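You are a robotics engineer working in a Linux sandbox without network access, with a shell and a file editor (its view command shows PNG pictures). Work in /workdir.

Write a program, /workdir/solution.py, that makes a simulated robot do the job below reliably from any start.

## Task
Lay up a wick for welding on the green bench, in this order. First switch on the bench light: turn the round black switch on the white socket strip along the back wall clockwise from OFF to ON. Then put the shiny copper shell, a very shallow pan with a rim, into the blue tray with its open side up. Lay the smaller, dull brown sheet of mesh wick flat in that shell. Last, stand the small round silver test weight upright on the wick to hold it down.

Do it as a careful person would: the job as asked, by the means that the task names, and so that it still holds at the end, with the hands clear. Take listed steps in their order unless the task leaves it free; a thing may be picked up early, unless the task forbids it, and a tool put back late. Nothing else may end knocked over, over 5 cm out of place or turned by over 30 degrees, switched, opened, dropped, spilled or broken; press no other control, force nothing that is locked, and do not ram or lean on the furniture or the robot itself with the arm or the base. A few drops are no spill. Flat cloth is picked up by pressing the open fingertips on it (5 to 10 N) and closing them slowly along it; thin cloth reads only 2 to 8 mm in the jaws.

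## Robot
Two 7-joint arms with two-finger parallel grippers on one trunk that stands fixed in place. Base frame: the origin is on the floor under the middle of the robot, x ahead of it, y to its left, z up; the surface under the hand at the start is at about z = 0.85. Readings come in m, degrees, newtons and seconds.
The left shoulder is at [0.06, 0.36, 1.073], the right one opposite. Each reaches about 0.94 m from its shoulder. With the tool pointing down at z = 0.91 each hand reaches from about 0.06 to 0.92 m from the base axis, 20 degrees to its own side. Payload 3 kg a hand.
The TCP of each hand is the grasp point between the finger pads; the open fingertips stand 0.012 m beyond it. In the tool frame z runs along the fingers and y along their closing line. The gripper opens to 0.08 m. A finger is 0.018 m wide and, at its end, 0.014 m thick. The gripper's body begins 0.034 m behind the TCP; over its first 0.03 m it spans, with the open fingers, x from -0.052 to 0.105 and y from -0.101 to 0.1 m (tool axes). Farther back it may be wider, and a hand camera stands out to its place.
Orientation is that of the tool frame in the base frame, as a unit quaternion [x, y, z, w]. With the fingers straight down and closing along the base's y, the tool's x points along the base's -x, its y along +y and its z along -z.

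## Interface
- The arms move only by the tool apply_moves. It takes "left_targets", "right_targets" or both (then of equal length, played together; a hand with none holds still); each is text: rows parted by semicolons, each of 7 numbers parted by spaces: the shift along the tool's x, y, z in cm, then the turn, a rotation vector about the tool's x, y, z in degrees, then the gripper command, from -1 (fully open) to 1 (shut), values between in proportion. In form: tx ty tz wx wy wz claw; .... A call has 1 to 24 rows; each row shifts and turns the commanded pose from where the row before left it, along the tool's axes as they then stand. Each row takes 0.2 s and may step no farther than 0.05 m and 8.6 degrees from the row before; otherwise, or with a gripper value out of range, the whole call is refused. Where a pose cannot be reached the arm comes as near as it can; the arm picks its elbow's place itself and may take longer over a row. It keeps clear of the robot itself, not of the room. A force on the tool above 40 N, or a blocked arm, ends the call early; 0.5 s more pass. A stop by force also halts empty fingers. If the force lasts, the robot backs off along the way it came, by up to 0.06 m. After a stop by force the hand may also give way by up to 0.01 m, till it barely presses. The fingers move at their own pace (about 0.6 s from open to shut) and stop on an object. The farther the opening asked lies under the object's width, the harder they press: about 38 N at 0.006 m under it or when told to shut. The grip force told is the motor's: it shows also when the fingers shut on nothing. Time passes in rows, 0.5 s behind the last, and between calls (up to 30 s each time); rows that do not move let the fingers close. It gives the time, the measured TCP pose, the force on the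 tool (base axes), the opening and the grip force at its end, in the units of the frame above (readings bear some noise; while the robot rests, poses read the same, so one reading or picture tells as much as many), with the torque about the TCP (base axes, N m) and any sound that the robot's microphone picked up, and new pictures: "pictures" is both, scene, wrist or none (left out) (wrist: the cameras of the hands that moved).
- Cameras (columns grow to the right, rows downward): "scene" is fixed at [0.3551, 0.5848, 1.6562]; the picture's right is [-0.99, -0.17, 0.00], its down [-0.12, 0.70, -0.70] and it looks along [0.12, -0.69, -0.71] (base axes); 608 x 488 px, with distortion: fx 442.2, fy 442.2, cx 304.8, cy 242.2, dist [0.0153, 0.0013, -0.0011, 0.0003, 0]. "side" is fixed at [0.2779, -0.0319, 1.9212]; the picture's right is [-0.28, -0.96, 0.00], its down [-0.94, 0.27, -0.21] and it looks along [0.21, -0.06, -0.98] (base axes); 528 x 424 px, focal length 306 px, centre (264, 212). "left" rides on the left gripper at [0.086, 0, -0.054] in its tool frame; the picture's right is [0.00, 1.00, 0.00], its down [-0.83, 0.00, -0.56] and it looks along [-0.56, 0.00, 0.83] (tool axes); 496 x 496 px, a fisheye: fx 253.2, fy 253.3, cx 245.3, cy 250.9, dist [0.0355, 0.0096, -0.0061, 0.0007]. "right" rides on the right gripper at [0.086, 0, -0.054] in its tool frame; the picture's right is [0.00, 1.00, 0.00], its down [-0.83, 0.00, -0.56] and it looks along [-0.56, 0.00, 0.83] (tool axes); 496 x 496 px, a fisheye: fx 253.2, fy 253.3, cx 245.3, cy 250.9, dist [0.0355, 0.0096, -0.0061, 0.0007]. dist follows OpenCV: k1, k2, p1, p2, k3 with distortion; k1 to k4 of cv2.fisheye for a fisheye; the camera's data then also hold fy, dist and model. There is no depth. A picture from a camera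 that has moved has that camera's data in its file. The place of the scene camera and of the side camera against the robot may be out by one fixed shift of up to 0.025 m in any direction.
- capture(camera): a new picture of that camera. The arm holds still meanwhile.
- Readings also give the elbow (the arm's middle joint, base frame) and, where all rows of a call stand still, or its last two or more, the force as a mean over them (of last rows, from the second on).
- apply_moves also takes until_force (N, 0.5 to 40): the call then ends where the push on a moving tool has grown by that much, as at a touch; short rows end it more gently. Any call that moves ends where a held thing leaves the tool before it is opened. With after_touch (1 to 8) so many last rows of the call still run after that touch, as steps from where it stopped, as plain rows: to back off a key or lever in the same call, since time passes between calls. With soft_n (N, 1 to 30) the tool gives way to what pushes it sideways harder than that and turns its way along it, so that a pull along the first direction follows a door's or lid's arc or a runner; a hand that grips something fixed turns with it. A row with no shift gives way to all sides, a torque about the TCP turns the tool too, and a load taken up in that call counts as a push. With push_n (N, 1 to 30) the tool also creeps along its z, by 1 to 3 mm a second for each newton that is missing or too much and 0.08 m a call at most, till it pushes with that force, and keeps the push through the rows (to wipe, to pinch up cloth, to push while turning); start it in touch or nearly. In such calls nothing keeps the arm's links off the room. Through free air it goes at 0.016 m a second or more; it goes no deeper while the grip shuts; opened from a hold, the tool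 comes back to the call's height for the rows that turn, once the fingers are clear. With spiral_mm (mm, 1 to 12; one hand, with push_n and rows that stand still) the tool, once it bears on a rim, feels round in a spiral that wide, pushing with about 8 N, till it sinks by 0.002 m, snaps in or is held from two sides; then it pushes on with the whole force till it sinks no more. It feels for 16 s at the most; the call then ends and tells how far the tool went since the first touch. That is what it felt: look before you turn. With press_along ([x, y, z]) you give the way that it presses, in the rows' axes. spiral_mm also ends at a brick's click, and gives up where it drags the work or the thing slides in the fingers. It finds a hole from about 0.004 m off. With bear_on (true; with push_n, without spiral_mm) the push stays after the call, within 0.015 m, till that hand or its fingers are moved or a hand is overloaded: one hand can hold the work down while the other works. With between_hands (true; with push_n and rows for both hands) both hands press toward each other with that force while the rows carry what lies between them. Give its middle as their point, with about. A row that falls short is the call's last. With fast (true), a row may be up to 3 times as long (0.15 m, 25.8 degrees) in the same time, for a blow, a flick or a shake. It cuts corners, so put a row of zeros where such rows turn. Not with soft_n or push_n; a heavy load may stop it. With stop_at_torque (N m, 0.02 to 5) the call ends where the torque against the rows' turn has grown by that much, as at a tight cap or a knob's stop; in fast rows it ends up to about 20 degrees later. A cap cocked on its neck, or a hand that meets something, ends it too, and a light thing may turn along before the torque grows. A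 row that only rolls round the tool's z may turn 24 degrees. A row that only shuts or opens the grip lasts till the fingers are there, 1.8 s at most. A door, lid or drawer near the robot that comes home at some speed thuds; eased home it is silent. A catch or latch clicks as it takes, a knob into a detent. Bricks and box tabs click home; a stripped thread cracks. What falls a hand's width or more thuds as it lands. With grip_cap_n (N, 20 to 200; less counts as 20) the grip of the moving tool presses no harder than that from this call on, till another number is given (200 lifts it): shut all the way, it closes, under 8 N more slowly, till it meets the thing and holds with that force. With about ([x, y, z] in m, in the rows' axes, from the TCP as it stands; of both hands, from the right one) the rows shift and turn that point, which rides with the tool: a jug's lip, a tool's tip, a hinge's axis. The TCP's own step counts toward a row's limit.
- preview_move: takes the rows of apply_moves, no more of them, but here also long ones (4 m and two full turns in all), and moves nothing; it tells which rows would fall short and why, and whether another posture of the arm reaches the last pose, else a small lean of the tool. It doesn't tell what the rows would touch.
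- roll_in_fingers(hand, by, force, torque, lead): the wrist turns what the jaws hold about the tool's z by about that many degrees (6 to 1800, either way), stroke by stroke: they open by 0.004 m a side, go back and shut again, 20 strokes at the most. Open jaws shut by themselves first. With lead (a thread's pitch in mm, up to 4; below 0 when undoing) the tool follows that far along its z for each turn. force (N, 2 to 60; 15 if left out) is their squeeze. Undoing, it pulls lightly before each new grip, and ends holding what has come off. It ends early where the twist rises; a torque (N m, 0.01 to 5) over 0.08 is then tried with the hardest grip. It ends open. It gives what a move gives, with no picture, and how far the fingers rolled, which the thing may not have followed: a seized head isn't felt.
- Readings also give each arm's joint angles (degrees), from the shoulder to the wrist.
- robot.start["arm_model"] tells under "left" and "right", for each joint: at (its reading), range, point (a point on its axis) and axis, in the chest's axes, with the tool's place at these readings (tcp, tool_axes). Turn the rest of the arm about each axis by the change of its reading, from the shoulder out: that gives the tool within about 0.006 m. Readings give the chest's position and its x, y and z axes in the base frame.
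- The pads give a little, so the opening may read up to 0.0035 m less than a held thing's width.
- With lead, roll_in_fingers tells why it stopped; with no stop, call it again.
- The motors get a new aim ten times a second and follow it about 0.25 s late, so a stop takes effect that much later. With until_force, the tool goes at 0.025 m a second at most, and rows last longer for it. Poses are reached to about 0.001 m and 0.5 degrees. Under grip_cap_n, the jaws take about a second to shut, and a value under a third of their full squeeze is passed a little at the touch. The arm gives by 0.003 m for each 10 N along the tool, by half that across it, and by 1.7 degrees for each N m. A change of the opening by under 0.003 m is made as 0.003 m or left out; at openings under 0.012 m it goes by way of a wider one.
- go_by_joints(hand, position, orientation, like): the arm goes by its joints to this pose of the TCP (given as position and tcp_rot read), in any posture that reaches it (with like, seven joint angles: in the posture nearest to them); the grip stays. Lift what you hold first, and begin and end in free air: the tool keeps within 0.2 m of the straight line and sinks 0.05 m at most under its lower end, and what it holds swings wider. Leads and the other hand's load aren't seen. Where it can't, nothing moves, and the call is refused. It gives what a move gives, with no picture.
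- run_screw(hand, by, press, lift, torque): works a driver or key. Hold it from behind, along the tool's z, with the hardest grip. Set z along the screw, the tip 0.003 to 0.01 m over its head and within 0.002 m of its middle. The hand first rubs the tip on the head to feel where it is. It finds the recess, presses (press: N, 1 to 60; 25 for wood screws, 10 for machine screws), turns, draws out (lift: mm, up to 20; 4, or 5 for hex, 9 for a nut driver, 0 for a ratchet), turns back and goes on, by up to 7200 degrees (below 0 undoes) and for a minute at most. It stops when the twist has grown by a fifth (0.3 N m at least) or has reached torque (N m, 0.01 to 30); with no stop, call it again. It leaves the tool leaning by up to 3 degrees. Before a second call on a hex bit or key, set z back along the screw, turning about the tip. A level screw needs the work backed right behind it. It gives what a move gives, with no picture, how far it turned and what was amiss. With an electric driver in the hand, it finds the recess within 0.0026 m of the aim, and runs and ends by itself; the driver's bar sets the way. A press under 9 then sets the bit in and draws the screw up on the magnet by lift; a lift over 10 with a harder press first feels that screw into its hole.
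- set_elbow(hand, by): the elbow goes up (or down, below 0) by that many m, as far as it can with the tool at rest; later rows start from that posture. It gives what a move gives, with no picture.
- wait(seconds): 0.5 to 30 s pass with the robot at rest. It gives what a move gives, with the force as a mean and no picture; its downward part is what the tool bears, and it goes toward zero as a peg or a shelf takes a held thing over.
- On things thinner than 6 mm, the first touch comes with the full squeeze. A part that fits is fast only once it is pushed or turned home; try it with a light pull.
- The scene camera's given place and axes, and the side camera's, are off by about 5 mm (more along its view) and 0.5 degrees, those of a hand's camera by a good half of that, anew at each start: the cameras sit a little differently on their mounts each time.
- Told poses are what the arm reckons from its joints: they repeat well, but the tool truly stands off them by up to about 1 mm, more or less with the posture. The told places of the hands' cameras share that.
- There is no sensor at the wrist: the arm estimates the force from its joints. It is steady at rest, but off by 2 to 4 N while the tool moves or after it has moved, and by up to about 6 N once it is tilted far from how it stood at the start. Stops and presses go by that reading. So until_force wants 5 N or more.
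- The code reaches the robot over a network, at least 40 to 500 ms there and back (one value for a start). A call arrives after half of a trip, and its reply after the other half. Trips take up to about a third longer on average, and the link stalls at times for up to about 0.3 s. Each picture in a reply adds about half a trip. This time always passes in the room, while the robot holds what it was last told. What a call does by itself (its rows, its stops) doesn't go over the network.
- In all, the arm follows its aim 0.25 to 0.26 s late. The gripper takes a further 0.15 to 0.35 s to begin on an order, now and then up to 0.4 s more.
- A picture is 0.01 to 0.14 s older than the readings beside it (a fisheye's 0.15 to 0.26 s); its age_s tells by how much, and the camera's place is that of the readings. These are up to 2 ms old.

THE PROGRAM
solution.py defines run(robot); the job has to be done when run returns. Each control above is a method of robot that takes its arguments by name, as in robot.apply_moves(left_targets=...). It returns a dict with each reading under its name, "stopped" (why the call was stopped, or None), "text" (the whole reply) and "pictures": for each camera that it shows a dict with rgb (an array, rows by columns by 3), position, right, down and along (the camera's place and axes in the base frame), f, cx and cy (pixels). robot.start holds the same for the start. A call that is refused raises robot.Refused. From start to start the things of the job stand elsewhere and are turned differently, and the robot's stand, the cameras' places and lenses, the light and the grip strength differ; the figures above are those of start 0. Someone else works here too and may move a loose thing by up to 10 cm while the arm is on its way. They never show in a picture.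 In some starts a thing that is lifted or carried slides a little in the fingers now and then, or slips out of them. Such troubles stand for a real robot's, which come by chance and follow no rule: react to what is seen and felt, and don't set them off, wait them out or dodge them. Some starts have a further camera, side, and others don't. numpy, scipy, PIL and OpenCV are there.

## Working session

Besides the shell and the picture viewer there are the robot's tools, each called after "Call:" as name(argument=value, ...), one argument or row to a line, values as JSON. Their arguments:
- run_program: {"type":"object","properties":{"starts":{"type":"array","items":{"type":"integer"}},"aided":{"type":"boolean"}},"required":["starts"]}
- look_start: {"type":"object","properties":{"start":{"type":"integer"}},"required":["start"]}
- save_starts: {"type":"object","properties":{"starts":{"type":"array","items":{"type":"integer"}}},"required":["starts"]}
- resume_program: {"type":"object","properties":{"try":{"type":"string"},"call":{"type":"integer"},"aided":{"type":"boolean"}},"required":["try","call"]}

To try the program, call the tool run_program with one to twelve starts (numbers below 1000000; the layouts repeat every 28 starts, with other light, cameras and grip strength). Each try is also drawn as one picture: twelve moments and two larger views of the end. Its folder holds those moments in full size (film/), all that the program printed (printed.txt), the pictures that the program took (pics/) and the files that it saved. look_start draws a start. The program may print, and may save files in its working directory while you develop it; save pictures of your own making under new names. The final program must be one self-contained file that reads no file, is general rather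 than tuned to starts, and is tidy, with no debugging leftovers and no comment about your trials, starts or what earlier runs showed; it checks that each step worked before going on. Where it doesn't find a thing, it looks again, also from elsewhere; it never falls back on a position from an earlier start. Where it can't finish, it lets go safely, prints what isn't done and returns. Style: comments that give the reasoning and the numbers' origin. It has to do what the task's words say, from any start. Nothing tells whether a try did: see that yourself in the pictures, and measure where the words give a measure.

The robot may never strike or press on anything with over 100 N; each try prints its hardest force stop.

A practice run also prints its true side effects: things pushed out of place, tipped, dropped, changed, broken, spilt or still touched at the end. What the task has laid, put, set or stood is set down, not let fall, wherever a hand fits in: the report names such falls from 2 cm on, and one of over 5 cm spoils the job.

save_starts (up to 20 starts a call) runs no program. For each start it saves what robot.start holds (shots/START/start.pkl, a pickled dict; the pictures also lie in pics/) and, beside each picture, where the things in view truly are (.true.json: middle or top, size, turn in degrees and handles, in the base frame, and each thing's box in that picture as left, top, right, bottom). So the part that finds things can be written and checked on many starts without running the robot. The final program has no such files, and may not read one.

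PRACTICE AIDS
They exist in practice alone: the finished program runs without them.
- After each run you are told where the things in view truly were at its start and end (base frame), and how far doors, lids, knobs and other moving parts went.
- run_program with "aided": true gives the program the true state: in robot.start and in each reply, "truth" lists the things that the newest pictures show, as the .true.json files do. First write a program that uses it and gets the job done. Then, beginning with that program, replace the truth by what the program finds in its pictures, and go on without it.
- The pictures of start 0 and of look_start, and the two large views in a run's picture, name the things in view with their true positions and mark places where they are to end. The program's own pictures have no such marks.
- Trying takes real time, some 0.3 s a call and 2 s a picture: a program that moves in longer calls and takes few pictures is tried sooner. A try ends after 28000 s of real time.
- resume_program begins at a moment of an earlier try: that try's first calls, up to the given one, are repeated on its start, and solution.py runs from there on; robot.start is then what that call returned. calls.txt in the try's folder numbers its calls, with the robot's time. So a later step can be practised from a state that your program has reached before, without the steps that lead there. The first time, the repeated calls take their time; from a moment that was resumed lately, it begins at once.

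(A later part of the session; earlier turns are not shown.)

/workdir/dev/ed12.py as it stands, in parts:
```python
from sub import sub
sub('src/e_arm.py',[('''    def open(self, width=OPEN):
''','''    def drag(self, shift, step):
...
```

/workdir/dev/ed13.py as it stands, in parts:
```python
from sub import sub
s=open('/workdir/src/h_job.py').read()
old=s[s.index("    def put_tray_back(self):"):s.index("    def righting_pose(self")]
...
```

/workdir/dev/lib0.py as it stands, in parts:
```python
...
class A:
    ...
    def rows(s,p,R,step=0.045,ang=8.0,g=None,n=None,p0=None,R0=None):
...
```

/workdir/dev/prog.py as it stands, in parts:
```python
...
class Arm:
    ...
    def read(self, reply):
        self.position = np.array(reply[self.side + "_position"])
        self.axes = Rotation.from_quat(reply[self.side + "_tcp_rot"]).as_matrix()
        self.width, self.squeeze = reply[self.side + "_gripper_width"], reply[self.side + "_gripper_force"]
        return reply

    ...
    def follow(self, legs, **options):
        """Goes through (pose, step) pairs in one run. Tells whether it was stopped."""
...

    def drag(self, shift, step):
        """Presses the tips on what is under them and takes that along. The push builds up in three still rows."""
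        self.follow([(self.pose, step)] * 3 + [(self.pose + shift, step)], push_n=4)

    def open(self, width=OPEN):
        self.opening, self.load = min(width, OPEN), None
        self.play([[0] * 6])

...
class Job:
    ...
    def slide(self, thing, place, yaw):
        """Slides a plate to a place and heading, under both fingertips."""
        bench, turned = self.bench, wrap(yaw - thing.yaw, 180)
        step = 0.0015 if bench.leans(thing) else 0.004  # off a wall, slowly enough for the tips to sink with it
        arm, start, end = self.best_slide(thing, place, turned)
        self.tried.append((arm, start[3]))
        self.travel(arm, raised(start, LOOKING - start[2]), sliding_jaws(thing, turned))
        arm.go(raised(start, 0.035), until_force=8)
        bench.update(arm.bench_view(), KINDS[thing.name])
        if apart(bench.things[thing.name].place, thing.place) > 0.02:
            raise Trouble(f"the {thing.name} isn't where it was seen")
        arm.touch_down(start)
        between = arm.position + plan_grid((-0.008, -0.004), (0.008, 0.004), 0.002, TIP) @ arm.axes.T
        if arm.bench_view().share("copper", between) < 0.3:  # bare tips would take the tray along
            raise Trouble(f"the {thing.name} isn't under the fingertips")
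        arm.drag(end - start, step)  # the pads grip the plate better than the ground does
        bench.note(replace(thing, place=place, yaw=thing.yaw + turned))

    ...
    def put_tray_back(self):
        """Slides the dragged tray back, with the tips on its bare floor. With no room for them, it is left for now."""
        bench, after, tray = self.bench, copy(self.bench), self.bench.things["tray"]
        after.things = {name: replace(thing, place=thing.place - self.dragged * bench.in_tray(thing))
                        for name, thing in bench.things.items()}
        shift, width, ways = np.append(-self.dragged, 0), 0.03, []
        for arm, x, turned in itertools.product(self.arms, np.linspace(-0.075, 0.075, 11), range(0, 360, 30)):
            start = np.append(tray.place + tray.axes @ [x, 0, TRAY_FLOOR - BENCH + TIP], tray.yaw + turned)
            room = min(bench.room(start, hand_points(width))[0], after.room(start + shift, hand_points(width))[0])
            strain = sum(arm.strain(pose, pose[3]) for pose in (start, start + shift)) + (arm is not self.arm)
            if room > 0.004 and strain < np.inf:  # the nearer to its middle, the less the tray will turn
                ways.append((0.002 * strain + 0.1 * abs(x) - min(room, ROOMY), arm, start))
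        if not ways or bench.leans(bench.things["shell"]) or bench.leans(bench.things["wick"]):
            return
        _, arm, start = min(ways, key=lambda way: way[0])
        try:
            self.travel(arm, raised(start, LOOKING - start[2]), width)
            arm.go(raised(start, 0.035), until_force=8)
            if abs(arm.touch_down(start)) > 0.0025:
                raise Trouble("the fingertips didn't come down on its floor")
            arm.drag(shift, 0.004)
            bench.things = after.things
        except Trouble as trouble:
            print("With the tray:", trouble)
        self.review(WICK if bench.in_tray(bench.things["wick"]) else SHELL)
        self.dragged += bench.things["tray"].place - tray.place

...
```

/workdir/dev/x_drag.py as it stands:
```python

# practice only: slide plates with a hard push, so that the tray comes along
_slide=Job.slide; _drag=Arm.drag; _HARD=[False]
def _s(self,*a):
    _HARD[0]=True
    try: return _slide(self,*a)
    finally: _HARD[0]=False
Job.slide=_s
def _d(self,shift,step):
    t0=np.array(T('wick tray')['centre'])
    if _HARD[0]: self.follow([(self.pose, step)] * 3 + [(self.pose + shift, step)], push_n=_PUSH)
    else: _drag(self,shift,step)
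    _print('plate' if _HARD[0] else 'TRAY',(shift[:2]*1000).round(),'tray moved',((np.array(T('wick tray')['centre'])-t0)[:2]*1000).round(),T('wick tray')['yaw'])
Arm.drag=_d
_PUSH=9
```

```bash
cd /workdir; sed -n 215,330p runs/070_start19615/trace.txt | sed -E 's/ q\[[^]]*\]//; s/^ +//; s/ +/ /g' | cut -c1-150
```

```text
[125] 250 apply l [0.4323 0.1584 0.9339] F[ 1 -1 -1] w0.0305
[126] 252 apply l [0.6151 0.1272 0.9359] F[ 0 -1 1] w0.0795
[127] 253 apply l [0.6149 0.1269 0.9358] F[ 0 -1 0] w0.0795
fit tray [0. 1. 0.55 0.5 ] err [ 1.1 -0.7] z0.0 y0.0 tilt0 
confirm tray False err [ 11. -15.] z0.0 y-0.9 tilt0 
fit tray [0. 1. 0.55 0.5 ] err [ 1.1 -0.7] z0.0 y0.0 tilt0 
find tray 0.46 [0.4981 0.1523 0.85 ] 168.0 err [ 1.1 -0.7] z0.0 y0.0 tilt0 
fit shell [0. 0. 0. 0.] err [ 10.7 -15.1] z0.0 y-1.2 tilt0 
confirm shell False err [ 10.7 -15.1] z0.0 y-1.2 tilt0 
[128] 255 apply l [0.6143 0.1267 1.02 ] F[ 1 -1 -1] w0.0795
[129] 256 apply l [0.6143 0.1266 1.0196] F[ 1 -1 -1] w0.0795
fit tray [0. 1. 0.75 0.75] err [ 0.3 -0.7] z0.0 y-0.2 tilt0 
confirm tray True err [ 0.3 -0.7] z0.0 y-0.2 tilt0 
fit shell [0. 0. 0. 0.] err [ 10.7 -15.1] z0.0 y-1.2 tilt0 
confirm shell False err [ 10.7 -15.1] z0.0 y-1.2 tilt0 
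fit shell [1. 1. 1. 0.25] err [ 0.8 -1.6] z0.0 y-0.8 tilt0 
find shell 0.76 [0.4858 0.1524 0.854 ] 75.2 err [ 0.8 -1.6] z0.0 y-0.8 tilt0 
fit wick [1. 0.8 0.25 1. ] err [ 0. -0.9] z0.0 y-0.4 tilt3 
find wick 0.73 [0.546 0.1541 0.854 ] 60.6 err [ 0. -0.9] z0.0 y-0.4 tilt3 
next_action ##### step wick: wick (array([0.4858, 0.1524, 0.854 ]), np.float64(60.567349700422696))
[130] 259 apply l [0.546 0.1542 0.9354] F[ 0 -2 1] w0.0403
[131] 261 apply l [0.5461 0.154 0.9022] F[ 0 -1 2] w0.0163
[132] 262 apply l [0.5461 0.154 0.9023] F[ 0 -1 2] w0.0163
fit wick [0.85 0.65 0.3 0.65] err [ 1.4 -0.7] z0.0 y-2.3 tilt3 
find wick 0.58
[133] 266 apply l [0.5458 0.1537 0.8709] F[ 2 -1 2] w0.0163 stopped in row 13 (left hand): the force on the tool changed by as much as was asked; the 
[134] 268 apply l [0.5458 0.1536 0.8709] F[ 2 -1 2] w0.0163 stopped in row 5 (left hand): the force on the tool changed by as much as was asked; the c
[135] 269 apply l [0.5459 0.1536 0.8709] F[ 2 -1 2] w0.0163
[136] 273 apply l [0.4865 0.1526 0.8711] F[ 1 -2 3] w0.0163
[137] 275 apply l [0.4862 0.1522 0.8902] F[ 2 -1 0] w0.0163
[138] 276 apply l [0.4857 0.1527 0.9352] F[ 1 -2 1] w0.0163
[139] 278 apply l [0.5439 0.1379 0.9348] F[ 0 -1 1] w0.0800
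[140] 279 apply l [0.5438 0.138 0.9348] F[ 0 -1 1] w0.0800
fit tray [0. 0.8 0.75 0.75] err [ 1.3 -0.9] z0.0 y-0.1 tilt0 
confirm tray True err [ 1.3 -0.9] z0.0 y-0.1 tilt0 
fit shell [0.85 0. 0.05 0.9 ] err [49.8 -1.3] z0.0 y-16.7 tilt0 
confirm shell True err [49.8 -1.3] z0.0 y-16.7 tilt0 
fit wick [0.85 0.75 0. 1. ] err [-1.1 -0.5] z3.5 y0.4 tilt3 
find wick 0.71 [0.4919 0.1535 0.8575] 60.4 err [-1.1 -0.5] z3.5 y0.4 tilt3 
next_action ##### step wick: wick (array([0.4838, 0.1507, 0.854 ]), np.float64(60.41325127578532))
[141] 282 apply l [0.492 0.153 0.9356] F[1 0 0] w0.0391
[142] 284 apply l [0.4923 0.1534 0.9052] F[1 0 1] w0.0160
[143] 285 apply l [0.4924 0.1534 0.9054] F[1 0 1] w0.0160
fit wick [0.75 0.75 0. 0.75] err [-2.5 -0.1] z3.5 y1.1 tilt3 
find wick 0.57
[144] 289 apply l [0.4914 0.1539 0.8711] F[1 0 2] w0.0160 stopped in row 17 (left hand): the force on the tool changed by as much as was asked; the 
[145] 290 apply l [0.4914 0.1539 0.8711] F[1 0 2] w0.0160
[146] 292 apply l [0.4843 0.1511 0.8711] F[ 2 -1 3] w0.0161
[147] 294 apply l [0.4832 0.1515 0.8896] F[1 0 1] w0.0160
[148] 295 apply l [0.4829 0.1517 0.9349] F[1 0 0] w0.0160
[149] 297 apply l [0.5424 0.1353 0.9353] F[ 1 -1 1] w0.0800
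[150] 298 apply l [0.5425 0.1353 0.9352] F[ 1 -1 1] w0.0800
fit tray [0. 0.85 0.8 0.75] err [ 1.3 -1.2] z0.0 y-0.1 tilt0 
confirm tray True err [ 1.3 -1.2] z0.0 y-0.1 tilt0 
fit shell [0.85 0. 0. 0.9 ] err [49.4 -1.8] z0.0 y-16.1 tilt0 
confirm shell False err [55.8 0.7] z0.0 y-15.7 tilt0 
fit shell [0.85 0. 0. 0.9 ] err [49.4 -1.8] z0.0 y-16.1 tilt0 
find shell 0.45
fit wick [0.9 0.7 0. 1. ] err [-1.4 -0.1] z3.5 y0.2 tilt3 
find wick 0.69 [0.4856 0.1509 0.8575] 60.2 err [-1.4 -0.1] z3.5 y0.2 tilt3 
next_action ##### step weight: weight None
[151] 300 apply l [0.5426 0.1347 1.1004] F[1 0 0] w0.0800
[152] 301 go_by r [ 0.3097 -0.5398 1.2198] F[ 0 0 -1] w0.0800
[153] 303 go_by l [0.3216 0.0221 1.1206] F[ 0 -1 2] w0.0800
[154] 305 apply l [0.323 0.0215 0.97 ] F[0 0 1] w0.0429
[155] 306 apply l [0.3229 0.0215 0.97 ] F[1 0 1] w0.0429
find weight 0.73 [0.322 0.0239 0.85 ] 0.0 err [-1. -0.1] z0.0 y12.0 tilt0 
[156] 307 apply l [0.3217 0.0237 0.9698] F[1 0 1] w0.0429
[157] 308 apply l [0.3217 0.0241 0.9094] F[ 0 -1 1] w0.0429
[158] 309 apply l [0.322 0.024 0.9098] F[ 0 -1 1] w0.0429
confirm weight True err [-0. -1.1] z0.0 y12.0 tilt0 
[159] 310 apply l [0.3229 0.0228 0.9098] F[0 0 1] w0.0429
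[160] 313 apply l [0.3231 0.0223 0.8697] F[0 0 0] w0.0429
[161] 315 apply l [0.323 0.0224 0.8697] F[0 0 0] w0.0298
[162] 319 apply l [0.4843 0.1508 0.9108] F[-1 -1 -1] w0.0298
[163] 320 apply l [0.4842 0.1506 0.9109] F[-1 -1 -1] w0.0298
fit shell [0.85 0. 0.05 0.2 ] err [49.2 -1. ] z0.0 y-16.9 tilt0 
confirm shell False err [55.8 0.7] z0.0 y-15.7 tilt0 
[164] 321 apply l [0.5274 0.1084 0.9112] F[ 0 -1 0] w0.0298
[165] 322 apply l [0.5269 0.1086 0.9108] F[ 0 -1 -2] w0.0298
fit tray [0. 0.65 0.55 0.6 ] err [ 2.7 -1.2] z0.0 y0.5 tilt0 
find tray 0.38 [0.4997 0.1518 0.85 ] 168.5 err [ 2.7 -1.2] z0.0 y0.5 tilt0 
fit shell [0.85 0. 0.05 0.9 ] err [49.6 -1.2] z0.0 y-16.0 tilt0 
find shell 0.47
[166] 327 apply l [0.324 0.0207 0.9106] F[ 1 0 -2] w0.0298
[167] 331 apply l [0.3238 0.0209 0.8699] F[-1 0 2] w0.0298 stopped in row 18 (left hand): the force on the tool changed by as much as was asked; the 
[168] 332 apply l [0.3237 0.021 0.8699] F[ 0 -1 1] w0.0388
>> With the weight: the shell isn't where it was seen
[169] 334 apply l [0.3234 0.0214 0.8903] F[ 1 -1 0] w0.0388
[170] 335 apply l [0.3233 0.0214 0.9347] F[ 0 -1 0] w0.0388
[171] 337 apply l [ 0.3659 -0.0213 0.9347] F[ 0 -1 0] w0.0799
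[172] 338 apply l [ 0.3659 -0.0212 0.9347] F[ 0 -1 0] w0.0799
fit tray [0.35 0.45 1. 0. ] err [ 1.4 -0.2] z0.0 y0.1 tilt0 
confirm tray True err [ 1.4 -0.2] z0.0 y0.1 tilt0 
fit shell [0. 0. 0. 0.] err [55.8 0.7] z0.0 y-15.7 tilt0 
confirm shell False err [55.8 0.7] z0.0 y-15.7 tilt0 
find weight 0.93 [0.3234 0.0223 0.85 ] 0.0 err [0.4 0.3] z0.0 y12.0 tilt0 
update_on_shell False 
[173] 341 apply l [ 0.3664 -0.0207 1.1002] F[ 1 -1 0] w0.0799
[174] 342 go_by r [ 0.3097 -0.5398 1.2198] F[1 0 1] w0.0800
[175] 344 go_by l [0.5287 0.1091 1.1204] F[0 0 0] w0.0799
[176] 346 apply l [0.5283 0.1082 0.9355] F[1 0 1] w0.0799
[177] 347 apply l [0.5283 0.1086 0.935 ] F[2 0 1] w0.0799
fit tray [0.1 0.95 1. 0.7 ] err [ 1.2 -0.9] z0.0 y-0.2 tilt0 
confirm tray True err [ 1.2 -0.9] z0.0 y-0.2 tilt0 
fit shell [0.85 0. 0. 0.9 ] err [49.6 -1.6] z0.0 y-15.9 tilt0 
confirm shell False err [55.8 0.7] z0.0 y-15.7 tilt0 
fit shell [0.85 0. 0. 0.9 ] err [49.6 -1.6] z0.0 y-15.9 tilt0 
find shell 0.47
fit wick [1. 0.7 0. 1. ] err [-1.3 0.2] z3.5 y0.2 tilt3 
find wick 0.71 [0.4857 0.1512 0.8575] 60.2 err [-1.3 0.2] z3.5 y0.2 tilt3 
next_action ##### step weight: weight None
[178] 349 apply l [0.5286 0.1091 1.1003] F[ 1 -1 0] w0.0799
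[179] 350 go_by r [ 0.3097 -0.5399 1.2198] F[1 0 0] w0.0800
[180] 352 go_by l [0.3226 0.0218 1.1207] F[ 1 -1 1] w0.0799
[181] 354 apply l [0.3244 0.0223 0.9693] F[1 0 2] w0.0429
```

```bash
cd /workdir; cp -r src src_v9; python3 - <<'E'
import re
p='src/e_arm.py'; s=open(p).read()
a='''    def drag(self, shift, step):
        """Presses the tips on what is under them and takes that along. The push builds up in three still rows."""
        self.follow([(self.pose, step)] * 3 + [(self.pose + shift, step)], push_n=4)
'''
b='''    def drag(self, shift, step, push):
        """Presses the tips on what is under them and takes that along. The push builds up in three still rows."""
        self.follow([(self.pose, step)] * 3 + [(self.pose + shift, step)], push_n=push)
'''
assert a in s; open(p,'w').write(s.replace(a,b))
p='src/h_job.py'; s=open(p).read()
a="arm.drag(end - start, step)  # the pads grip the plate better than the ground does"
assert a in s; s=s.replace(a,"arm.drag(end - start, step, 4)  # the pads grip the plate better than the ground does")
a="arm.drag(shift, 0.004)\n"
assert a in s; s=s.replace(a,"arm.drag(shift, 0.004, 7)  # it is heavier than a plate, and grips the mat better\n")
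open(p,'w').write(s)
E
grep -n "drag" src/z_dbg.py dev/x_drag.py; sh dev/build.sh src/z_dbg.py; cp dev/prog.py solution.py; cp dev/prog.py final_v5.py; python3 -c "import solution"; awk 'length>120' solution.py | wc -l; diff final_v4.py solution.py | grep -c '^[<>]'
```

```text
dev/x_drag.py:3:_slide=Job.slide; _drag=Arm.drag; _HARD=[False]
dev/x_drag.py:12:    else: _drag(self,shift,step)
dev/x_drag.py:14:Arm.drag=_d
0
41
```

Call:
run_program(
  starts=[22400,22402,22404,22406,22409,22411,22413,22415,22418,22421,22423,22426],
  aided=false,
)

```text
start 22400: the program ran to its end; ended at 189 s after 92 calls; force stops 0; side effects: none; picture: runs/071_start22400/film.png
truly, at the start (base frame, m): wick bench light switch middle [0.929, -0.02, 1.05], turned to 0.0 degrees (shut 0.0, open 90.0); clean shell middle [0.401, -0.214, 0.852], turned 152.0 degrees; wick tray top [0.47, 0.019, 0.854], turned -115.0 degrees; mesh wick middle [0.272, 0.112, 0.851], turned 159.0 degrees; test weight middle [0.303, 0.026, 0.872], turned -126.0 degrees; spot welder lever middle [0.674, -0.501, 1.172], turned to -0.0 degrees (shut 0.0, open 75.0); spot welder ram middle [0.635, -0.45, 1.049], slid to -0.0 (shut 0.0, open 0.04); spot welder power switch middle [0.548, -0.22, 0.91], turned to 0.0 degrees (shut 0.0, open 90.0); mesh roll middle [0.759, 0.12, 1.6], turned -91.0 degrees
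truly, at the end (base frame, m): wick bench light switch middle [0.929, -0.02, 1.05], turned to 90.0 degrees (shut 0.0, open 90.0); clean shell middle [0.471, 0.019, 0.856], turned 155.0 degrees; wick tray top [0.47, 0.019, 0.854], turned -115.0 degrees; mesh wick middle [0.472, 0.02, 0.858], turned 155.0 degrees; test weight middle [0.472, 0.018, 0.881], turned -121.0 degrees; wick tray middle [0.47, 0.019, 0.864], turned -115.0 degrees; spot welder power switch middle [0.548, -0.22, 0.91], turned to 0.0 degrees (shut 0.0, open 90.0); spot welder lever middle [0.674, -0.501, 1.172], turned to -0.0 degrees (shut 0.0, open 75.0); spot welder ram middle [0.635, -0.45, 1.049], slid to -0.0 (shut 0.0, open 0.04); hand brush middle [0.29, -0.811, 0.889], turned 90.0 degrees; powder spoon middle [0.39, -0.73, 0.857], turned -10.0 degrees
truly, parts that move: wick bench light switch turns from 0 (shut) to 90 (open) degrees: 0 at the start, 0 to 90 on the way, 90 at the end; spot welder lever turns from 0 (shut) to 75 (open) degrees: -0 at the start, -0 to -0 on the way, -0 at the end; spot welder ram slides from 0 (shut) to 40 (open) mm: -0 at the start, -0 to -0 on the way, -0 at the end; spot welder power switch turns from 0 (shut) to 90 (open) degrees: 0 at the start, 0 to 0 on the way, 0 at the end; wick bench shells drawer slides from 0 (shut) to 384 (open) mm: 0 at the start, 0 to 0 on the way, 0 at the end
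Done: the light switched on, the shell in the tray, the wick in the shell, the weight upright on the wick

start 22402: the program ran to its end; ended at 172 s after 93 calls; force stops 0; side effects: none; picture: runs/071_start22402/film.png
truly, at the start (base frame, m): wick bench light switch middle [0.929, 0.03, 1.05], turned to 0.0 degrees (shut 0.0, open 90.0); clean shell middle [0.4, -0.141, 0.852], turned -108.0 degrees; wick tray top [0.496, 0.205, 0.854], turned 44.0 degrees; mesh wick middle [0.436, -0.006, 0.851], turned -177.0 degrees; test weight middle [0.291, 0.099, 0.872], turned 86.0 degrees; spot welder power switch middle [0.548, -0.17, 0.91], turned to 0.0 degrees (shut 0.0, open 90.0); spot welder ram middle [0.635, -0.4, 1.049], slid to -0.0 (shut 0.0, open 0.04); spot welder lever middle [0.673, -0.451, 1.172], turned to -0.0 degrees (shut 0.0, open 75.0); wick tray middle [0.496, 0.205, 0.864], turned 44.0 degrees
truly, at the end (base frame, m): wick bench light switch middle [0.929, 0.03, 1.05], turned to 90.0 degrees (shut 0.0, open 90.0); clean shell middle [0.497, 0.205, 0.856], turned -46.0 degrees; wick tray top [0.496, 0.205, 0.854], turned 44.0 degrees; mesh wick middle [0.496, 0.205, 0.858], turned 134.0 degrees; test weight middle [0.497, 0.207, 0.881], turned 85.0 degrees; wick tray middle [0.496, 0.205, 0.864], turned 44.0 degrees; contact thermometer middle [0.375, 0.814, 0.862], turned 70.0 degrees; spot welder power switch middle [0.548, -0.17, 0.91], turned to 0.0 degrees (shut 0.0, open 90.0)
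truly, parts that move: wick bench light switch turns from 0 (shut) to 90 (open) degrees: 0 at the start, 0 to 90 on the way, 90 at the end; spot welder power switch turns from 0 (shut) to 90 (open) degrees: 0 at the start, 0 to 0 on the way, 0 at the end; spot welder ram slides from 0 (shut) to 40 (open) mm: -0 at the start, -0 to -0 on the way, -0 at the end; spot welder lever turns from 0 (shut) to 75 (open) degrees: -0 at the start, -0 to -0 on the way, -0 at the end; wick bench shells drawer slides from 0 (shut) to 384 (open) mm: 0 at the start, 0 to 0 on the way, 0 at the end
Done: the light switched on, the shell in the tray, the wick in the shell, the weight upright on the wick

start 22404: the program ran to its end; ended at 250 s after 143 calls; force stops 0; side effects: none; picture: runs/071_start22404/film.png
truly, at the start (base frame, m): wick bench light switch middle [0.929, 0.03, 1.05], turned to 0.0 degrees (shut 0.0, open 90.0); clean shell middle [0.427, -0.253, 0.852], turned 73.0 degrees; wick tray top [0.501, 0.073, 0.854], turned -65.0 degrees; mesh wick middle [0.28, 0.131, 0.851], turned -72.0 degrees; test weight middle [0.473, 0.249, 0.872], turned 20.0 degrees; powder can middle [0.764, -0.149, 1.574], turned -88.0 degrees; spot welder lever middle [0.674, -0.451, 1.172], turned to -0.0 degrees (shut 0.0, open 75.0); spot welder ram middle [0.635, -0.4, 1.049], slid to -0.0 (shut 0.0, open 0.04); spot welder power switch middle [0.548, -0.17, 0.91], turned to 0.0 degrees (shut 0.0, open 90.0); powder can middle [0.765, -0.269, 1.574], turned -92.0 degrees; mesh roll middle [0.76, -0.041, 1.6], turned -87.0 degrees
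truly, at the end (base frame, m): wick bench light switch middle [0.929, 0.03, 1.05], turned to 90.0 degrees (shut 0.0, open 90.0); clean shell middle [0.502, 0.073, 0.856], turned 25.0 degrees; wick tray top [0.501, 0.073, 0.854], turned -65.0 degrees; mesh wick middle [0.504, 0.071, 0.858], turned -156.0 degrees; test weight middle [0.503, 0.072, 0.881], turned 14.0 degrees; wick tray middle [0.501, 0.073, 0.864], turned -65.0 degrees; spot welder power switch middle [0.548, -0.17, 0.91], turned to 0.0 degrees (shut 0.0, open 90.0); hand brush middle [0.29, -0.761, 0.889], turned 90.0 degrees; spot welder lever middle [0.674, -0.451, 1.172], turned to -0.0 degrees (shut 0.0, open 75.0); spot welder ram middle [0.635, -0.4, 1.049], slid to -0.0 (shut 0.0, open 0.04); powder spoon middle [0.39, -0.68, 0.857], turned -10.0 degrees; powder cup middle [0.43, -0.77, 0.888], turned 90.0 degrees
truly, parts that move: wick bench light switch turns from 0 (shut) to 90 (open) degrees: 0 at the start, 0 to 90 on the way, 90 at the end; spot welder lever turns from 0 (shut) to 75 (open) degrees: -0 at the start, -0 to -0 on the way, -0 at the end; spot welder ram slides from 0 (shut) to 40 (open) mm: -0 at the start, -0 to -0 on the way, -0 at the end; spot welder power switch turns from 0 (shut) to 90 (open) degrees: 0 at the start, 0 to 0 on the way, 0 at the end
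With the wick: the wick slipped out of the fingers
With the wick: the wick slipped out of the fingers
Done: the light switched on, the shell in the tray, the wick in the shell, the weight upright on the wick

start 22406: the program ran to its end; ended at 188 s after 103 calls; force stops 0; side effects: none; picture: runs/071_start22406/film.png
truly, at the start (base frame, m): wick bench light switch middle [0.929, -0.07, 1.05], turned to 0.0 degrees (shut 0.0, open 90.0); clean shell middle [0.413, -0.42, 0.852], turned -160.0 degrees; wick tray top [0.509, 0.025, 0.854], turned 2.0 degrees; mesh wick middle [0.424, -0.189, 0.851], turned -129.0 degrees; test weight middle [0.339, 0.199, 0.872], turned -168.0 degrees; spot welder lever middle [0.673, -0.551, 1.172], turned to -0.0 degrees (shut 0.0, open 75.0); spot welder ram middle [0.635, -0.5, 1.049], slid to -0.0 (shut 0.0, open 0.04); wick tray middle [0.509, 0.025, 0.864], turned 2.0 degrees; spot welder power switch middle [0.548, -0.27, 0.91], turned to 0.0 degrees (shut 0.0, open 90.0)
truly, at the end (base frame, m): wick bench light switch middle [0.929, -0.07, 1.05], turned to 90.0 degrees (shut 0.0, open 90.0); clean shell middle [0.509, 0.027, 0.856], turned -88.0 degrees; wick tray top [0.509, 0.025, 0.854], turned 2.0 degrees; mesh wick middle [0.508, 0.027, 0.858], turned -87.0 degrees; test weight middle [0.509, 0.029, 0.881], turned -166.0 degrees; wick tray middle [0.509, 0.025, 0.864], turned 2.0 degrees; spot welder power switch middle [0.548, -0.27, 0.91], turned to 0.0 degrees (shut 0.0, open 90.0); contact thermometer middle [0.375, 0.714, 0.862], turned 70.0 degrees
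truly, parts that move: wick bench light switch turns from 0 (shut) to 90 (open) degrees: 0 at the start, 0 to 90 on the way, 90 at the end; spot welder lever turns from 0 (shut) to 75 (open) degrees: -0 at the start, -0 to -0 on the way, -0 at the end; spot welder ram slides from 0 (shut) to 40 (open) mm: -0 at the start, -0 to -0 on the way, -0 at the end; spot welder power switch turns from 0 (shut) to 90 (open) degrees: 0 at the start, 0 to 0 on the way, 0 at the end; wick bench shells drawer slides from 0 (shut) to 384 (open) mm: 0 at the start, 0 to 0 on the way, 0 at the end
With the shell: the shell isn't where it was seen
Done: the light switched on, the shell in the tray, the wick in the shell, the weight upright on the wick

start 22409: the program ran to its end; ended at 241 s after 136 calls; force stops 0; side effects: none; picture: runs/071_start22409/film.png
truly, at the start (base frame, m): wick bench light switch middle [0.929, -0.02, 1.05], turned to 0.0 degrees (shut 0.0, open 90.0); clean shell middle [0.402, -0.258, 0.852], turned 33.0 degrees; wick tray top [0.493, 0.143, 0.854], turned -71.0 degrees; mesh wick middle [0.343, -0.062, 0.851], turned -24.0 degrees; test weight middle [0.272, 0.122, 0.872], turned 145.0 degrees; spot welder lever middle [0.673, -0.501, 1.172], turned to -0.0 degrees (shut 0.0, open 75.0); spot welder ram middle [0.635, -0.45, 1.049], slid to -0.0 (shut 0.0, open 0.04); spot welder power switch middle [0.548, -0.22, 0.91], turned to 0.0 degrees (shut 0.0, open 90.0); wick tray middle [0.493, 0.143, 0.864], turned -71.0 degrees; mesh roll middle [0.76, 0.12, 1.6], turned -91.0 degrees
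truly, at the end (base frame, m): wick bench light switch middle [0.929, -0.02, 1.05], turned to 90.0 degrees (shut 0.0, open 90.0); clean shell middle [0.494, 0.143, 0.856], turned 19.0 degrees; wick tray top [0.493, 0.143, 0.854], turned -71.0 degrees; mesh wick middle [0.495, 0.142, 0.858], turned 19.0 degrees; test weight middle [0.496, 0.144, 0.881], turned 149.0 degrees; wick tray middle [0.493, 0.143, 0.864], turned -71.0 degrees; contact thermometer middle [0.375, 0.764, 0.862], turned 70.0 degrees
truly, parts that move: wick bench light switch turns from 0 (shut) to 90 (open) degrees: 0 at the start, 0 to 90 on the way, 90 at the end; spot welder lever turns from 0 (shut) to 75 (open) degrees: -0 at the start, -0 to -0 on the way, -0 at the end; spot welder ram slides from 0 (shut) to 40 (open) mm: -0 at the start, -0 to -0 on the way, -0 at the end; spot welder power switch turns from 0 (shut) to 90 (open) degrees: 0 at the start, 0 to 0 on the way, 0 at the end; wick bench shells drawer slides from 0 (shut) to 384 (open) mm: 0 at the start, 0 to 0 on the way, 0 at the end
With the shell: the shell isn't where it was seen
With the shell: the shell slipped out of the fingers
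Done: the light switched on, the shell in the tray, the wick in the shell, the weight upright on the wick

start 22411: the program ran to its end; ended at 275 s after 140 calls; force stops 0; side effects: none; picture: runs/071_start22411/film.png
truly, at the start (base frame, m): wick bench light switch middle [0.929, -0.02, 1.05], turned to 0.0 degrees (shut 0.0, open 90.0); clean shell middle [0.445, -0.198, 0.852], turned -95.0 degrees; wick tray top [0.433, 0.182, 0.854], turned 29.0 degrees; mesh wick middle [0.266, -0.158, 0.851], turned 174.0 degrees; test weight middle [0.357, -0.026, 0.872], turned -123.0 degrees; spot welder lever middle [0.673, -0.501, 1.172], turned to -0.0 degrees (shut 0.0, open 75.0); spot welder ram middle [0.635, -0.45, 1.049], slid to -0.0 (shut 0.0, open 0.04); spot welder power switch middle [0.548, -0.22, 0.91], turned to 0.0 degrees (shut 0.0, open 90.0); wick tray middle [0.433, 0.182, 0.864], turned 29.0 degrees
truly, at the end (base frame, m): wick bench light switch middle [0.929, -0.02, 1.05], turned to 90.0 degrees (shut 0.0, open 90.0); clean shell middle [0.435, 0.182, 0.856], turned -62.0 degrees; wick tray top [0.433, 0.182, 0.854], turned 29.0 degrees; mesh wick middle [0.435, 0.182, 0.858], turned 118.0 degrees; test weight middle [0.436, 0.184, 0.881], turned -125.0 degrees; wick tray middle [0.433, 0.182, 0.864], turned 29.0 degrees; spot welder lever middle [0.673, -0.501, 1.172], turned to -0.0 degrees (shut 0.0, open 75.0); spot welder ram middle [0.635, -0.45, 1.049], slid to -0.0 (shut 0.0, open 0.04); hand brush middle [0.29, -0.811, 0.889], turned 90.0 degrees; spot welder power switch middle [0.548, -0.22, 0.91], turned to 0.0 degrees (shut 0.0, open 90.0); powder spoon middle [0.39, -0.73, 0.857], turned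 -10.0 degrees
truly, parts that move: wick bench light switch turns from 0 (shut) to 90 (open) degrees: 0 at the start, 0 to 90 on the way, 90 at the end; spot welder lever turns from 0 (shut) to 75 (open) degrees: -0 at the start, -0 to -0 on the way, -0 at the end; spot welder ram slides from 0 (shut) to 40 (open) mm: -0 at the start, -0 to -0 on the way, -0 at the end; spot welder power switch turns from 0 (shut) to 90 (open) degrees: 0 at the start, 0 to 0 on the way, 0 at the end; wick bench shells drawer slides from 0 (shut) to 384 (open) mm: 0 at the start, 0 to 0 on the way, 0 at the end
With the shell: the shell isn't where it was seen
With the wick: the wick slipped out of the fingers
Done: the light switched on, the shell in the tray, the wick in the shell, the weight upright on the wick

start 22413: the program ran to its end; ended at 213 s after 114 calls; force stops 0; side effects: none; picture: runs/071_start22413/film.png
truly, at the start (base frame, m): wick bench light switch middle [0.929, -0.07, 1.05], turned to 0.0 degrees (shut 0.0, open 90.0); clean shell middle [0.431, -0.046, 0.852], turned -173.0 degrees; wick tray top [0.489, 0.166, 0.854], turned 89.0 degrees; mesh wick middle [0.409, -0.184, 0.851], turned -103.0 degrees; test weight middle [0.497, 0.023, 0.872], turned 18.0 degrees; spot welder lever middle [0.674, -0.551, 1.172], turned to -0.0 degrees (shut 0.0, open 75.0); spot welder ram middle [0.635, -0.5, 1.049], slid to -0.0 (shut 0.0, open 0.04); spot welder power switch middle [0.548, -0.27, 0.91], turned to 0.0 degrees (shut 0.0, open 90.0); wick tray middle [0.489, 0.166, 0.864], turned 89.0 degrees; mesh roll middle [0.76, -0.141, 1.6], turned -87.0 degrees
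truly, at the end (base frame, m): wick bench light switch middle [0.929, -0.07, 1.05], turned to 90.0 degrees (shut 0.0, open 90.0); clean shell middle [0.483, 0.168, 0.856], turned 180.0 degrees; wick tray top [0.489, 0.166, 0.854], turned 89.0 degrees; mesh wick middle [0.483, 0.167, 0.858], turned 179.0 degrees; test weight middle [0.484, 0.168, 0.881], turned 18.0 degrees; wick tray middle [0.489, 0.166, 0.864], turned 89.0 degrees; spot welder lever middle [0.674, -0.551, 1.172], turned to -0.0 degrees (shut 0.0, open 75.0); spot welder ram middle [0.635, -0.5, 1.049], slid to -0.0 (shut 0.0, open 0.04); hand brush middle [0.29, -0.861, 0.889], turned 90.0 degrees; spot welder power switch middle [0.548, -0.27, 0.91], turned to 0.0 degrees (shut 0.0, open 90.0); powder spoon middle [0.39, -0.78, 0.857], turned -10.0 degrees
truly, parts that move: wick bench light switch turns from 0 (shut) to 90 (open) degrees: 0 at the start, 0 to 90 on the way, 90 at the end; spot welder lever turns from 0 (shut) to 75 (open) degrees: -0 at the start, -0 to -0 on the way, -0 at the end; spot welder ram slides from 0 (shut) to 40 (open) mm: -0 at the start, -0 to -0 on the way, -0 at the end; spot welder power switch turns from 0 (shut) to 90 (open) degrees: 0 at the start, 0 to 0 on the way, 0 at the end; wick bench shells drawer slides from 0 (shut) to 384 (open) mm: 0 at the start, 0 to 0 on the way, 0 at the end; wick bench powder drawer slides from 0 (shut) to 384 (open) mm: 0 at the start, 0 to 0 on the way, 0 at the end
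With the shell: the shell slipped out of the fingers
With the wick: the wick slipped out of the fingers
Done: the light switched on, the shell in the tray, the wick in the shell, the weight upright on the wick

start 22415: the program ran to its end; ended at 206 s after 94 calls; force stops 0; side effects: none; picture: runs/071_start22415/film.png
truly, at the start (base frame, m): wick bench light switch middle [0.929, -0.02, 1.05], turned to 0.0 degrees (shut 0.0, open 90.0); clean shell middle [0.277, -0.155, 0.852], turned 100.0 degrees; wick tray top [0.487, 0.16, 0.854], turned 167.0 degrees; mesh wick middle [0.329, -0.054, 0.851], turned 44.0 degrees; test weight middle [0.323, 0.024, 0.872], turned 168.0 degrees; spot welder lever middle [0.673, -0.501, 1.172], turned to -0.0 degrees (shut 0.0, open 75.0); spot welder ram middle [0.635, -0.45, 1.049], slid to -0.0 (shut 0.0, open 0.04); spot welder power switch middle [0.548, -0.22, 0.91], turned to 0.0 degrees (shut 0.0, open 90.0); powder can middle [0.764, -0.199, 1.574], turned -88.0 degrees; wick tray middle [0.487, 0.16, 0.864], turned 167.0 degrees
truly, at the end (base frame, m): wick bench light switch middle [0.929, -0.02, 1.05], turned to 90.0 degrees (shut 0.0, open 90.0); clean shell middle [0.487, 0.159, 0.856], turned 77.0 degrees; wick tray top [0.487, 0.16, 0.854], turned 167.0 degrees; mesh wick middle [0.486, 0.158, 0.858], turned 76.0 degrees; test weight middle [0.488, 0.159, 0.881], turned 170.0 degrees; wick tray middle [0.487, 0.16, 0.864], turned 167.0 degrees; spot welder lever middle [0.673, -0.501, 1.172], turned to -0.0 degrees (shut 0.0, open 75.0); spot welder ram middle [0.635, -0.45, 1.049], slid to -0.0 (shut 0.0, open 0.04); spot welder power switch middle [0.548, -0.22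, 0.91], turned to 0.0 degrees (shut 0.0, open 90.0); hand brush middle [0.29, -0.811, 0.889], turned 90.0 degrees; powder spoon middle [0.39, -0.73, 0.857], turned -10.0 degrees
truly, parts that move: wick bench light switch turns from 0 (shut) to 90 (open) degrees: 0 at the start, 0 to 90 on the way, 90 at the end; spot welder lever turns from 0 (shut) to 75 (open) degrees: -0 at the start, -0 to -0 on the way, -0 at the end; spot welder ram slides from 0 (shut) to 40 (open) mm: -0 at the start, -0 to -0 on the way, -0 at the end; spot welder power switch turns from 0 (shut) to 90 (open) degrees: 0 at the start, 0 to 0 on the way, 0 at the end
Done: the light switched on, the shell in the tray, the wick in the shell, the weight upright on the wick

start 22418: the program ran to its end; ended at 187 s after 94 calls; force stops 0; side effects: none; picture: runs/071_start22418/film.png
truly, at the start (base frame, m): wick bench light switch middle [0.929, -0.07, 1.05], turned to 0.0 degrees (shut 0.0, open 90.0); clean shell middle [0.342, -0.387, 0.852], turned -129.0 degrees; wick tray top [0.469, 0.029, 0.854], turned 115.0 degrees; mesh wick middle [0.357, -0.218, 0.851], turned -98.0 degrees; test weight middle [0.304, 0.139, 0.872], turned 173.0 degrees; spot welder ram middle [0.635, -0.5, 1.049], slid to -0.0 (shut 0.0, open 0.04); spot welder lever middle [0.673, -0.551, 1.172], turned to -0.0 degrees (shut 0.0, open 75.0); spot welder power switch middle [0.548, -0.27, 0.91], turned to 0.0 degrees (shut 0.0, open 90.0); wick tray middle [0.469, 0.029, 0.864], turned 115.0 degrees
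truly, at the end (base frame, m): wick bench light switch middle [0.929, -0.07, 1.05], turned to 90.0 degrees (shut 0.0, open 90.0); clean shell middle [0.471, 0.027, 0.856], turned -155.0 degrees; wick tray top [0.47, 0.028, 0.854], turned 115.0 degrees; mesh wick middle [0.473, 0.026, 0.858], turned -155.0 degrees; test weight middle [0.471, 0.027, 0.881], turned 168.0 degrees; wick tray middle [0.47, 0.028, 0.864], turned 115.0 degrees; contact thermometer middle [0.375, 0.714, 0.862], turned 70.0 degrees; spot welder power switch middle [0.548, -0.27, 0.91], turned to 0.0 degrees (shut 0.0, open 90.0)
truly, parts that move: wick bench light switch turns from 0 (shut) to 90 (open) degrees: 0 at the start, 0 to 90 on the way, 90 at the end; spot welder ram slides from 0 (shut) to 40 (open) mm: -0 at the start, -0 to -0 on the way, -0 at the end; spot welder lever turns from 0 (shut) to 75 (open) degrees: -0 at the start, -0 to -0 on the way, -0 at the end; spot welder power switch turns from 0 (shut) to 90 (open) degrees: 0 at the start, 0 to 0 on the way, 0 at the end; wick bench shells drawer slides from 0 (shut) to 384 (open) mm: 0 at the start, 0 to 0 on the way, 0 at the end; wick bench powder drawer slides from 0 (shut) to 384 (open) mm: 0 at the start, 0 to 0 on the way, 0 at the end
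Done: the light switched on, the shell in the tray, the wick in the shell, the weight upright on the wick

start 22421: the program ran to its end; ended at 172 s after 95 calls; force stops 0; side effects: none; picture: runs/071_start22421/film.png
truly, at the start (base frame, m): wick bench light switch middle [0.979, -0.07, 1.05], turned to 0.0 degrees (shut 0.0, open 90.0); clean shell middle [0.517, -0.286, 0.852], turned -127.0 degrees; wick tray top [0.481, -0.06, 0.854], turned 83.0 degrees; mesh wick middle [0.313, -0.05, 0.851], turned -61.0 degrees; test weight middle [0.324, 0.075, 0.872], turned 168.0 degrees; spot welder ram middle [0.685, -0.5, 1.049], slid to -0.0 (shut 0.0, open 0.04); spot welder lever middle [0.723, -0.551, 1.172], turned to -0.0 degrees (shut 0.0, open 75.0); spot welder power switch middle [0.598, -0.27, 0.91], turned to 0.0 degrees (shut 0.0, open 90.0); wick tray middle [0.481, -0.06, 0.864], turned 83.0 degrees
truly, at the end (base frame, m): wick bench light switch middle [0.979, -0.07, 1.05], turned to 90.0 degrees (shut 0.0, open 90.0); clean shell middle [0.48, -0.059, 0.856], turned 172.0 degrees; wick tray top [0.481, -0.06, 0.854], turned 83.0 degrees; mesh wick middle [0.48, -0.06, 0.858], turned -8.0 degrees; test weight middle [0.48, -0.059, 0.881], turned 160.0 degrees; wick tray middle [0.481, -0.06, 0.864], turned 83.0 degrees; spot welder power switch middle [0.598, -0.27, 0.91], turned to 0.0 degrees (shut 0.0, open 90.0); contact thermometer middle [0.425, 0.714, 0.862], turned 70.0 degrees
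truly, parts that move: wick bench light switch turns from 0 (shut) to 90 (open) degrees: 0 at the start, 0 to 90 on the way, 90 at the end; spot welder ram slides from 0 (shut) to 40 (open) mm: -0 at the start, -0 to -0 on the way, -0 at the end; spot welder lever turns from 0 (shut) to 75 (open) degrees: -0 at the start, -0 to -0 on the way, -0 at the end; spot welder power switch turns from 0 (shut) to 90 (open) degrees: 0 at the start, 0 to 0 on the way, 0 at the end; wick bench shells drawer slides from 0 (shut) to 384 (open) mm: 0 at the start, 0 to 0 on the way, 0 at the end; wick bench powder drawer slides from 0 (shut) to 384 (open) mm: 0 at the start, 0 to 0 on the way, 0 at the end
Done: the light switched on, the shell in the tray, the wick in the shell, the weight upright on the wick

start 22423: the program ran to its end; ended at 338 s after 165 calls; force stops 0; side effects: none; picture: runs/071_start22423/film.png
truly, at the start (base frame, m): wick bench light switch middle [0.929, -0.02, 1.05], turned to 0.0 degrees (shut 0.0, open 90.0); clean shell middle [0.313, -0.322, 0.852], turned -139.0 degrees; wick tray top [0.488, -0.013, 0.854], turned -115.0 degrees; mesh wick middle [0.273, -0.03, 0.851], turned -147.0 degrees; test weight middle [0.335, 0.096, 0.872], turned -141.0 degrees; spot welder lever middle [0.674, -0.501, 1.172], turned to -0.0 degrees (shut 0.0, open 75.0); spot welder ram middle [0.635, -0.45, 1.049], slid to -0.0 (shut 0.0, open 0.04); spot welder power switch middle [0.548, -0.22, 0.91], turned to 0.0 degrees (shut 0.0, open 90.0); wick tray middle [0.488, -0.013, 0.864], turned -115.0 degrees; mesh roll middle [0.759, 0.12, 1.6], turned -91.0 degrees
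truly, at the end (base frame, m): wick bench light switch middle [0.929, -0.02, 1.05], turned to 90.0 degrees (shut 0.0, open 90.0); clean shell middle [0.488, 0.011, 0.856], turned 155.0 degrees; wick tray top [0.488, -0.013, 0.854], turned -115.0 degrees; mesh wick middle [0.488, 0.011, 0.858], turned 154.0 degrees; test weight middle [0.489, 0.009, 0.881], turned -156.0 degrees; wick tray middle [0.488, -0.013, 0.864], turned -115.0 degrees; spot welder power switch middle [0.548, -0.22, 0.91], turned to 0.0 degrees (shut 0.0, open 90.0); spot welder lever middle [0.674, -0.501, 1.172], turned to -0.0 degrees (shut 0.0, open 75.0); spot welder ram middle [0.635, -0.45, 1.049], slid to -0.0 (shut 0.0, open 0.04); hand brush middle [0.29, -0.811, 0.889], turned 90.0 degrees; powder spoon middle [0.39, -0.73, 0.857], turned -10.0 degrees
truly, parts that move: wick bench light switch turns from 0 (shut) to 90 (open) degrees: 0 at the start, 0 to 90 on the way, 90 at the end; spot welder lever turns from 0 (shut) to 75 (open) degrees: -0 at the start, -0 to -0 on the way, -0 at the end; spot welder ram slides from 0 (shut) to 40 (open) mm: -0 at the start, -0 to -0 on the way, -0 at the end; spot welder power switch turns from 0 (shut) to 90 (open) degrees: 0 at the start, 0 to 0 on the way, 0 at the end; wick bench shells drawer slides from 0 (shut) to 384 (open) mm: 0 at the start, 0 to 0 on the way, 0 at the end
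With the shell: the shell slipped out of the fingers
With the weight: the weight slipped out of the fingers
Done: the light switched on, the shell in the tray, the wick in the shell, the weight upright on the wick

start 22426: the program ran to its end; ended at 292 s after 164 calls; force stops 1, the hardest at 40 N; side effects: none; picture: runs/071_start22426/film.png
truly, at the start (base frame, m): wick bench light switch middle [0.929, 0.03, 1.05], turned to 0.0 degrees (shut 0.0, open 90.0); clean shell middle [0.33, -0.317, 0.852], turned 74.0 degrees; wick tray top [0.472, -0.136, 0.854], turned -86.0 degrees; mesh wick middle [0.274, -0.016, 0.851], turned -61.0 degrees; test weight middle [0.382, 0.239, 0.872], turned 97.0 degrees; spot welder lever middle [0.673, -0.451, 1.172], turned to -0.0 degrees (shut 0.0, open 75.0); spot welder ram middle [0.635, -0.4, 1.049], slid to -0.0 (shut 0.0, open 0.04); spot welder power switch middle [0.548, -0.17, 0.91], turned to 0.0 degrees (shut 0.0, open 90.0); wick tray middle [0.472, -0.136, 0.864], turned -86.0 degrees; mesh roll middle [0.76, 0.17, 1.6], turned -91.0 degrees; mesh roll middle [0.76, 0.066, 1.6], turned -90.0 degrees
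truly, at the end (base frame, m): wick bench light switch middle [0.929, 0.03, 1.05], turned to 90.0 degrees (shut 0.0, open 90.0); clean shell middle [0.459, -0.117, 0.856], turned -176.0 degrees; wick tray top [0.472, -0.136, 0.854], turned -86.0 degrees; mesh wick middle [0.458, -0.118, 0.858], turned 4.0 degrees; test weight middle [0.459, -0.118, 0.881], turned 55.0 degrees; spot welder power switch middle [0.548, -0.17, 0.91], turned to 0.0 degrees (shut 0.0, open 90.0); wick tray middle [0.472, -0.136, 0.864], turned -86.0 degrees; spot welder ram middle [0.635, -0.4, 1.049], slid to -0.0 (shut 0.0, open 0.04); spot welder lever middle [0.673, -0.451, 1.172], turned to -0.0 degrees (shut 0.0, open 75.0); contact thermometer middle [0.375, 0.814, 0.862], turned 70.0 degrees
truly, parts that move: wick bench light switch turns from 0 (shut) to 90 (open) degrees: 0 at the start, 0 to 90 on the way, 90 at the end; spot welder lever turns from 0 (shut) to 75 (open) degrees: -0 at the start, -0 to -0 on the way, -0 at the end; spot welder ram slides from 0 (shut) to 40 (open) mm: -0 at the start, -0 to -0 on the way, -0 at the end; spot welder power switch turns from 0 (shut) to 90 (open) degrees: 0 at the start, 0 to 0 on the way, 0 at the end; wick bench shells drawer slides from 0 (shut) to 384 (open) mm: 0 at the start, 0 to 0 on the way, 0 at the end
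With the shell: the shell isn't where it was seen
With the shell: the right hand didn't get where it was sent: None
With the shell: the shell slipped out of the fingers
Done: the light switched on, the shell in the tray, the wick in the shell, the weight upright on the wick
```

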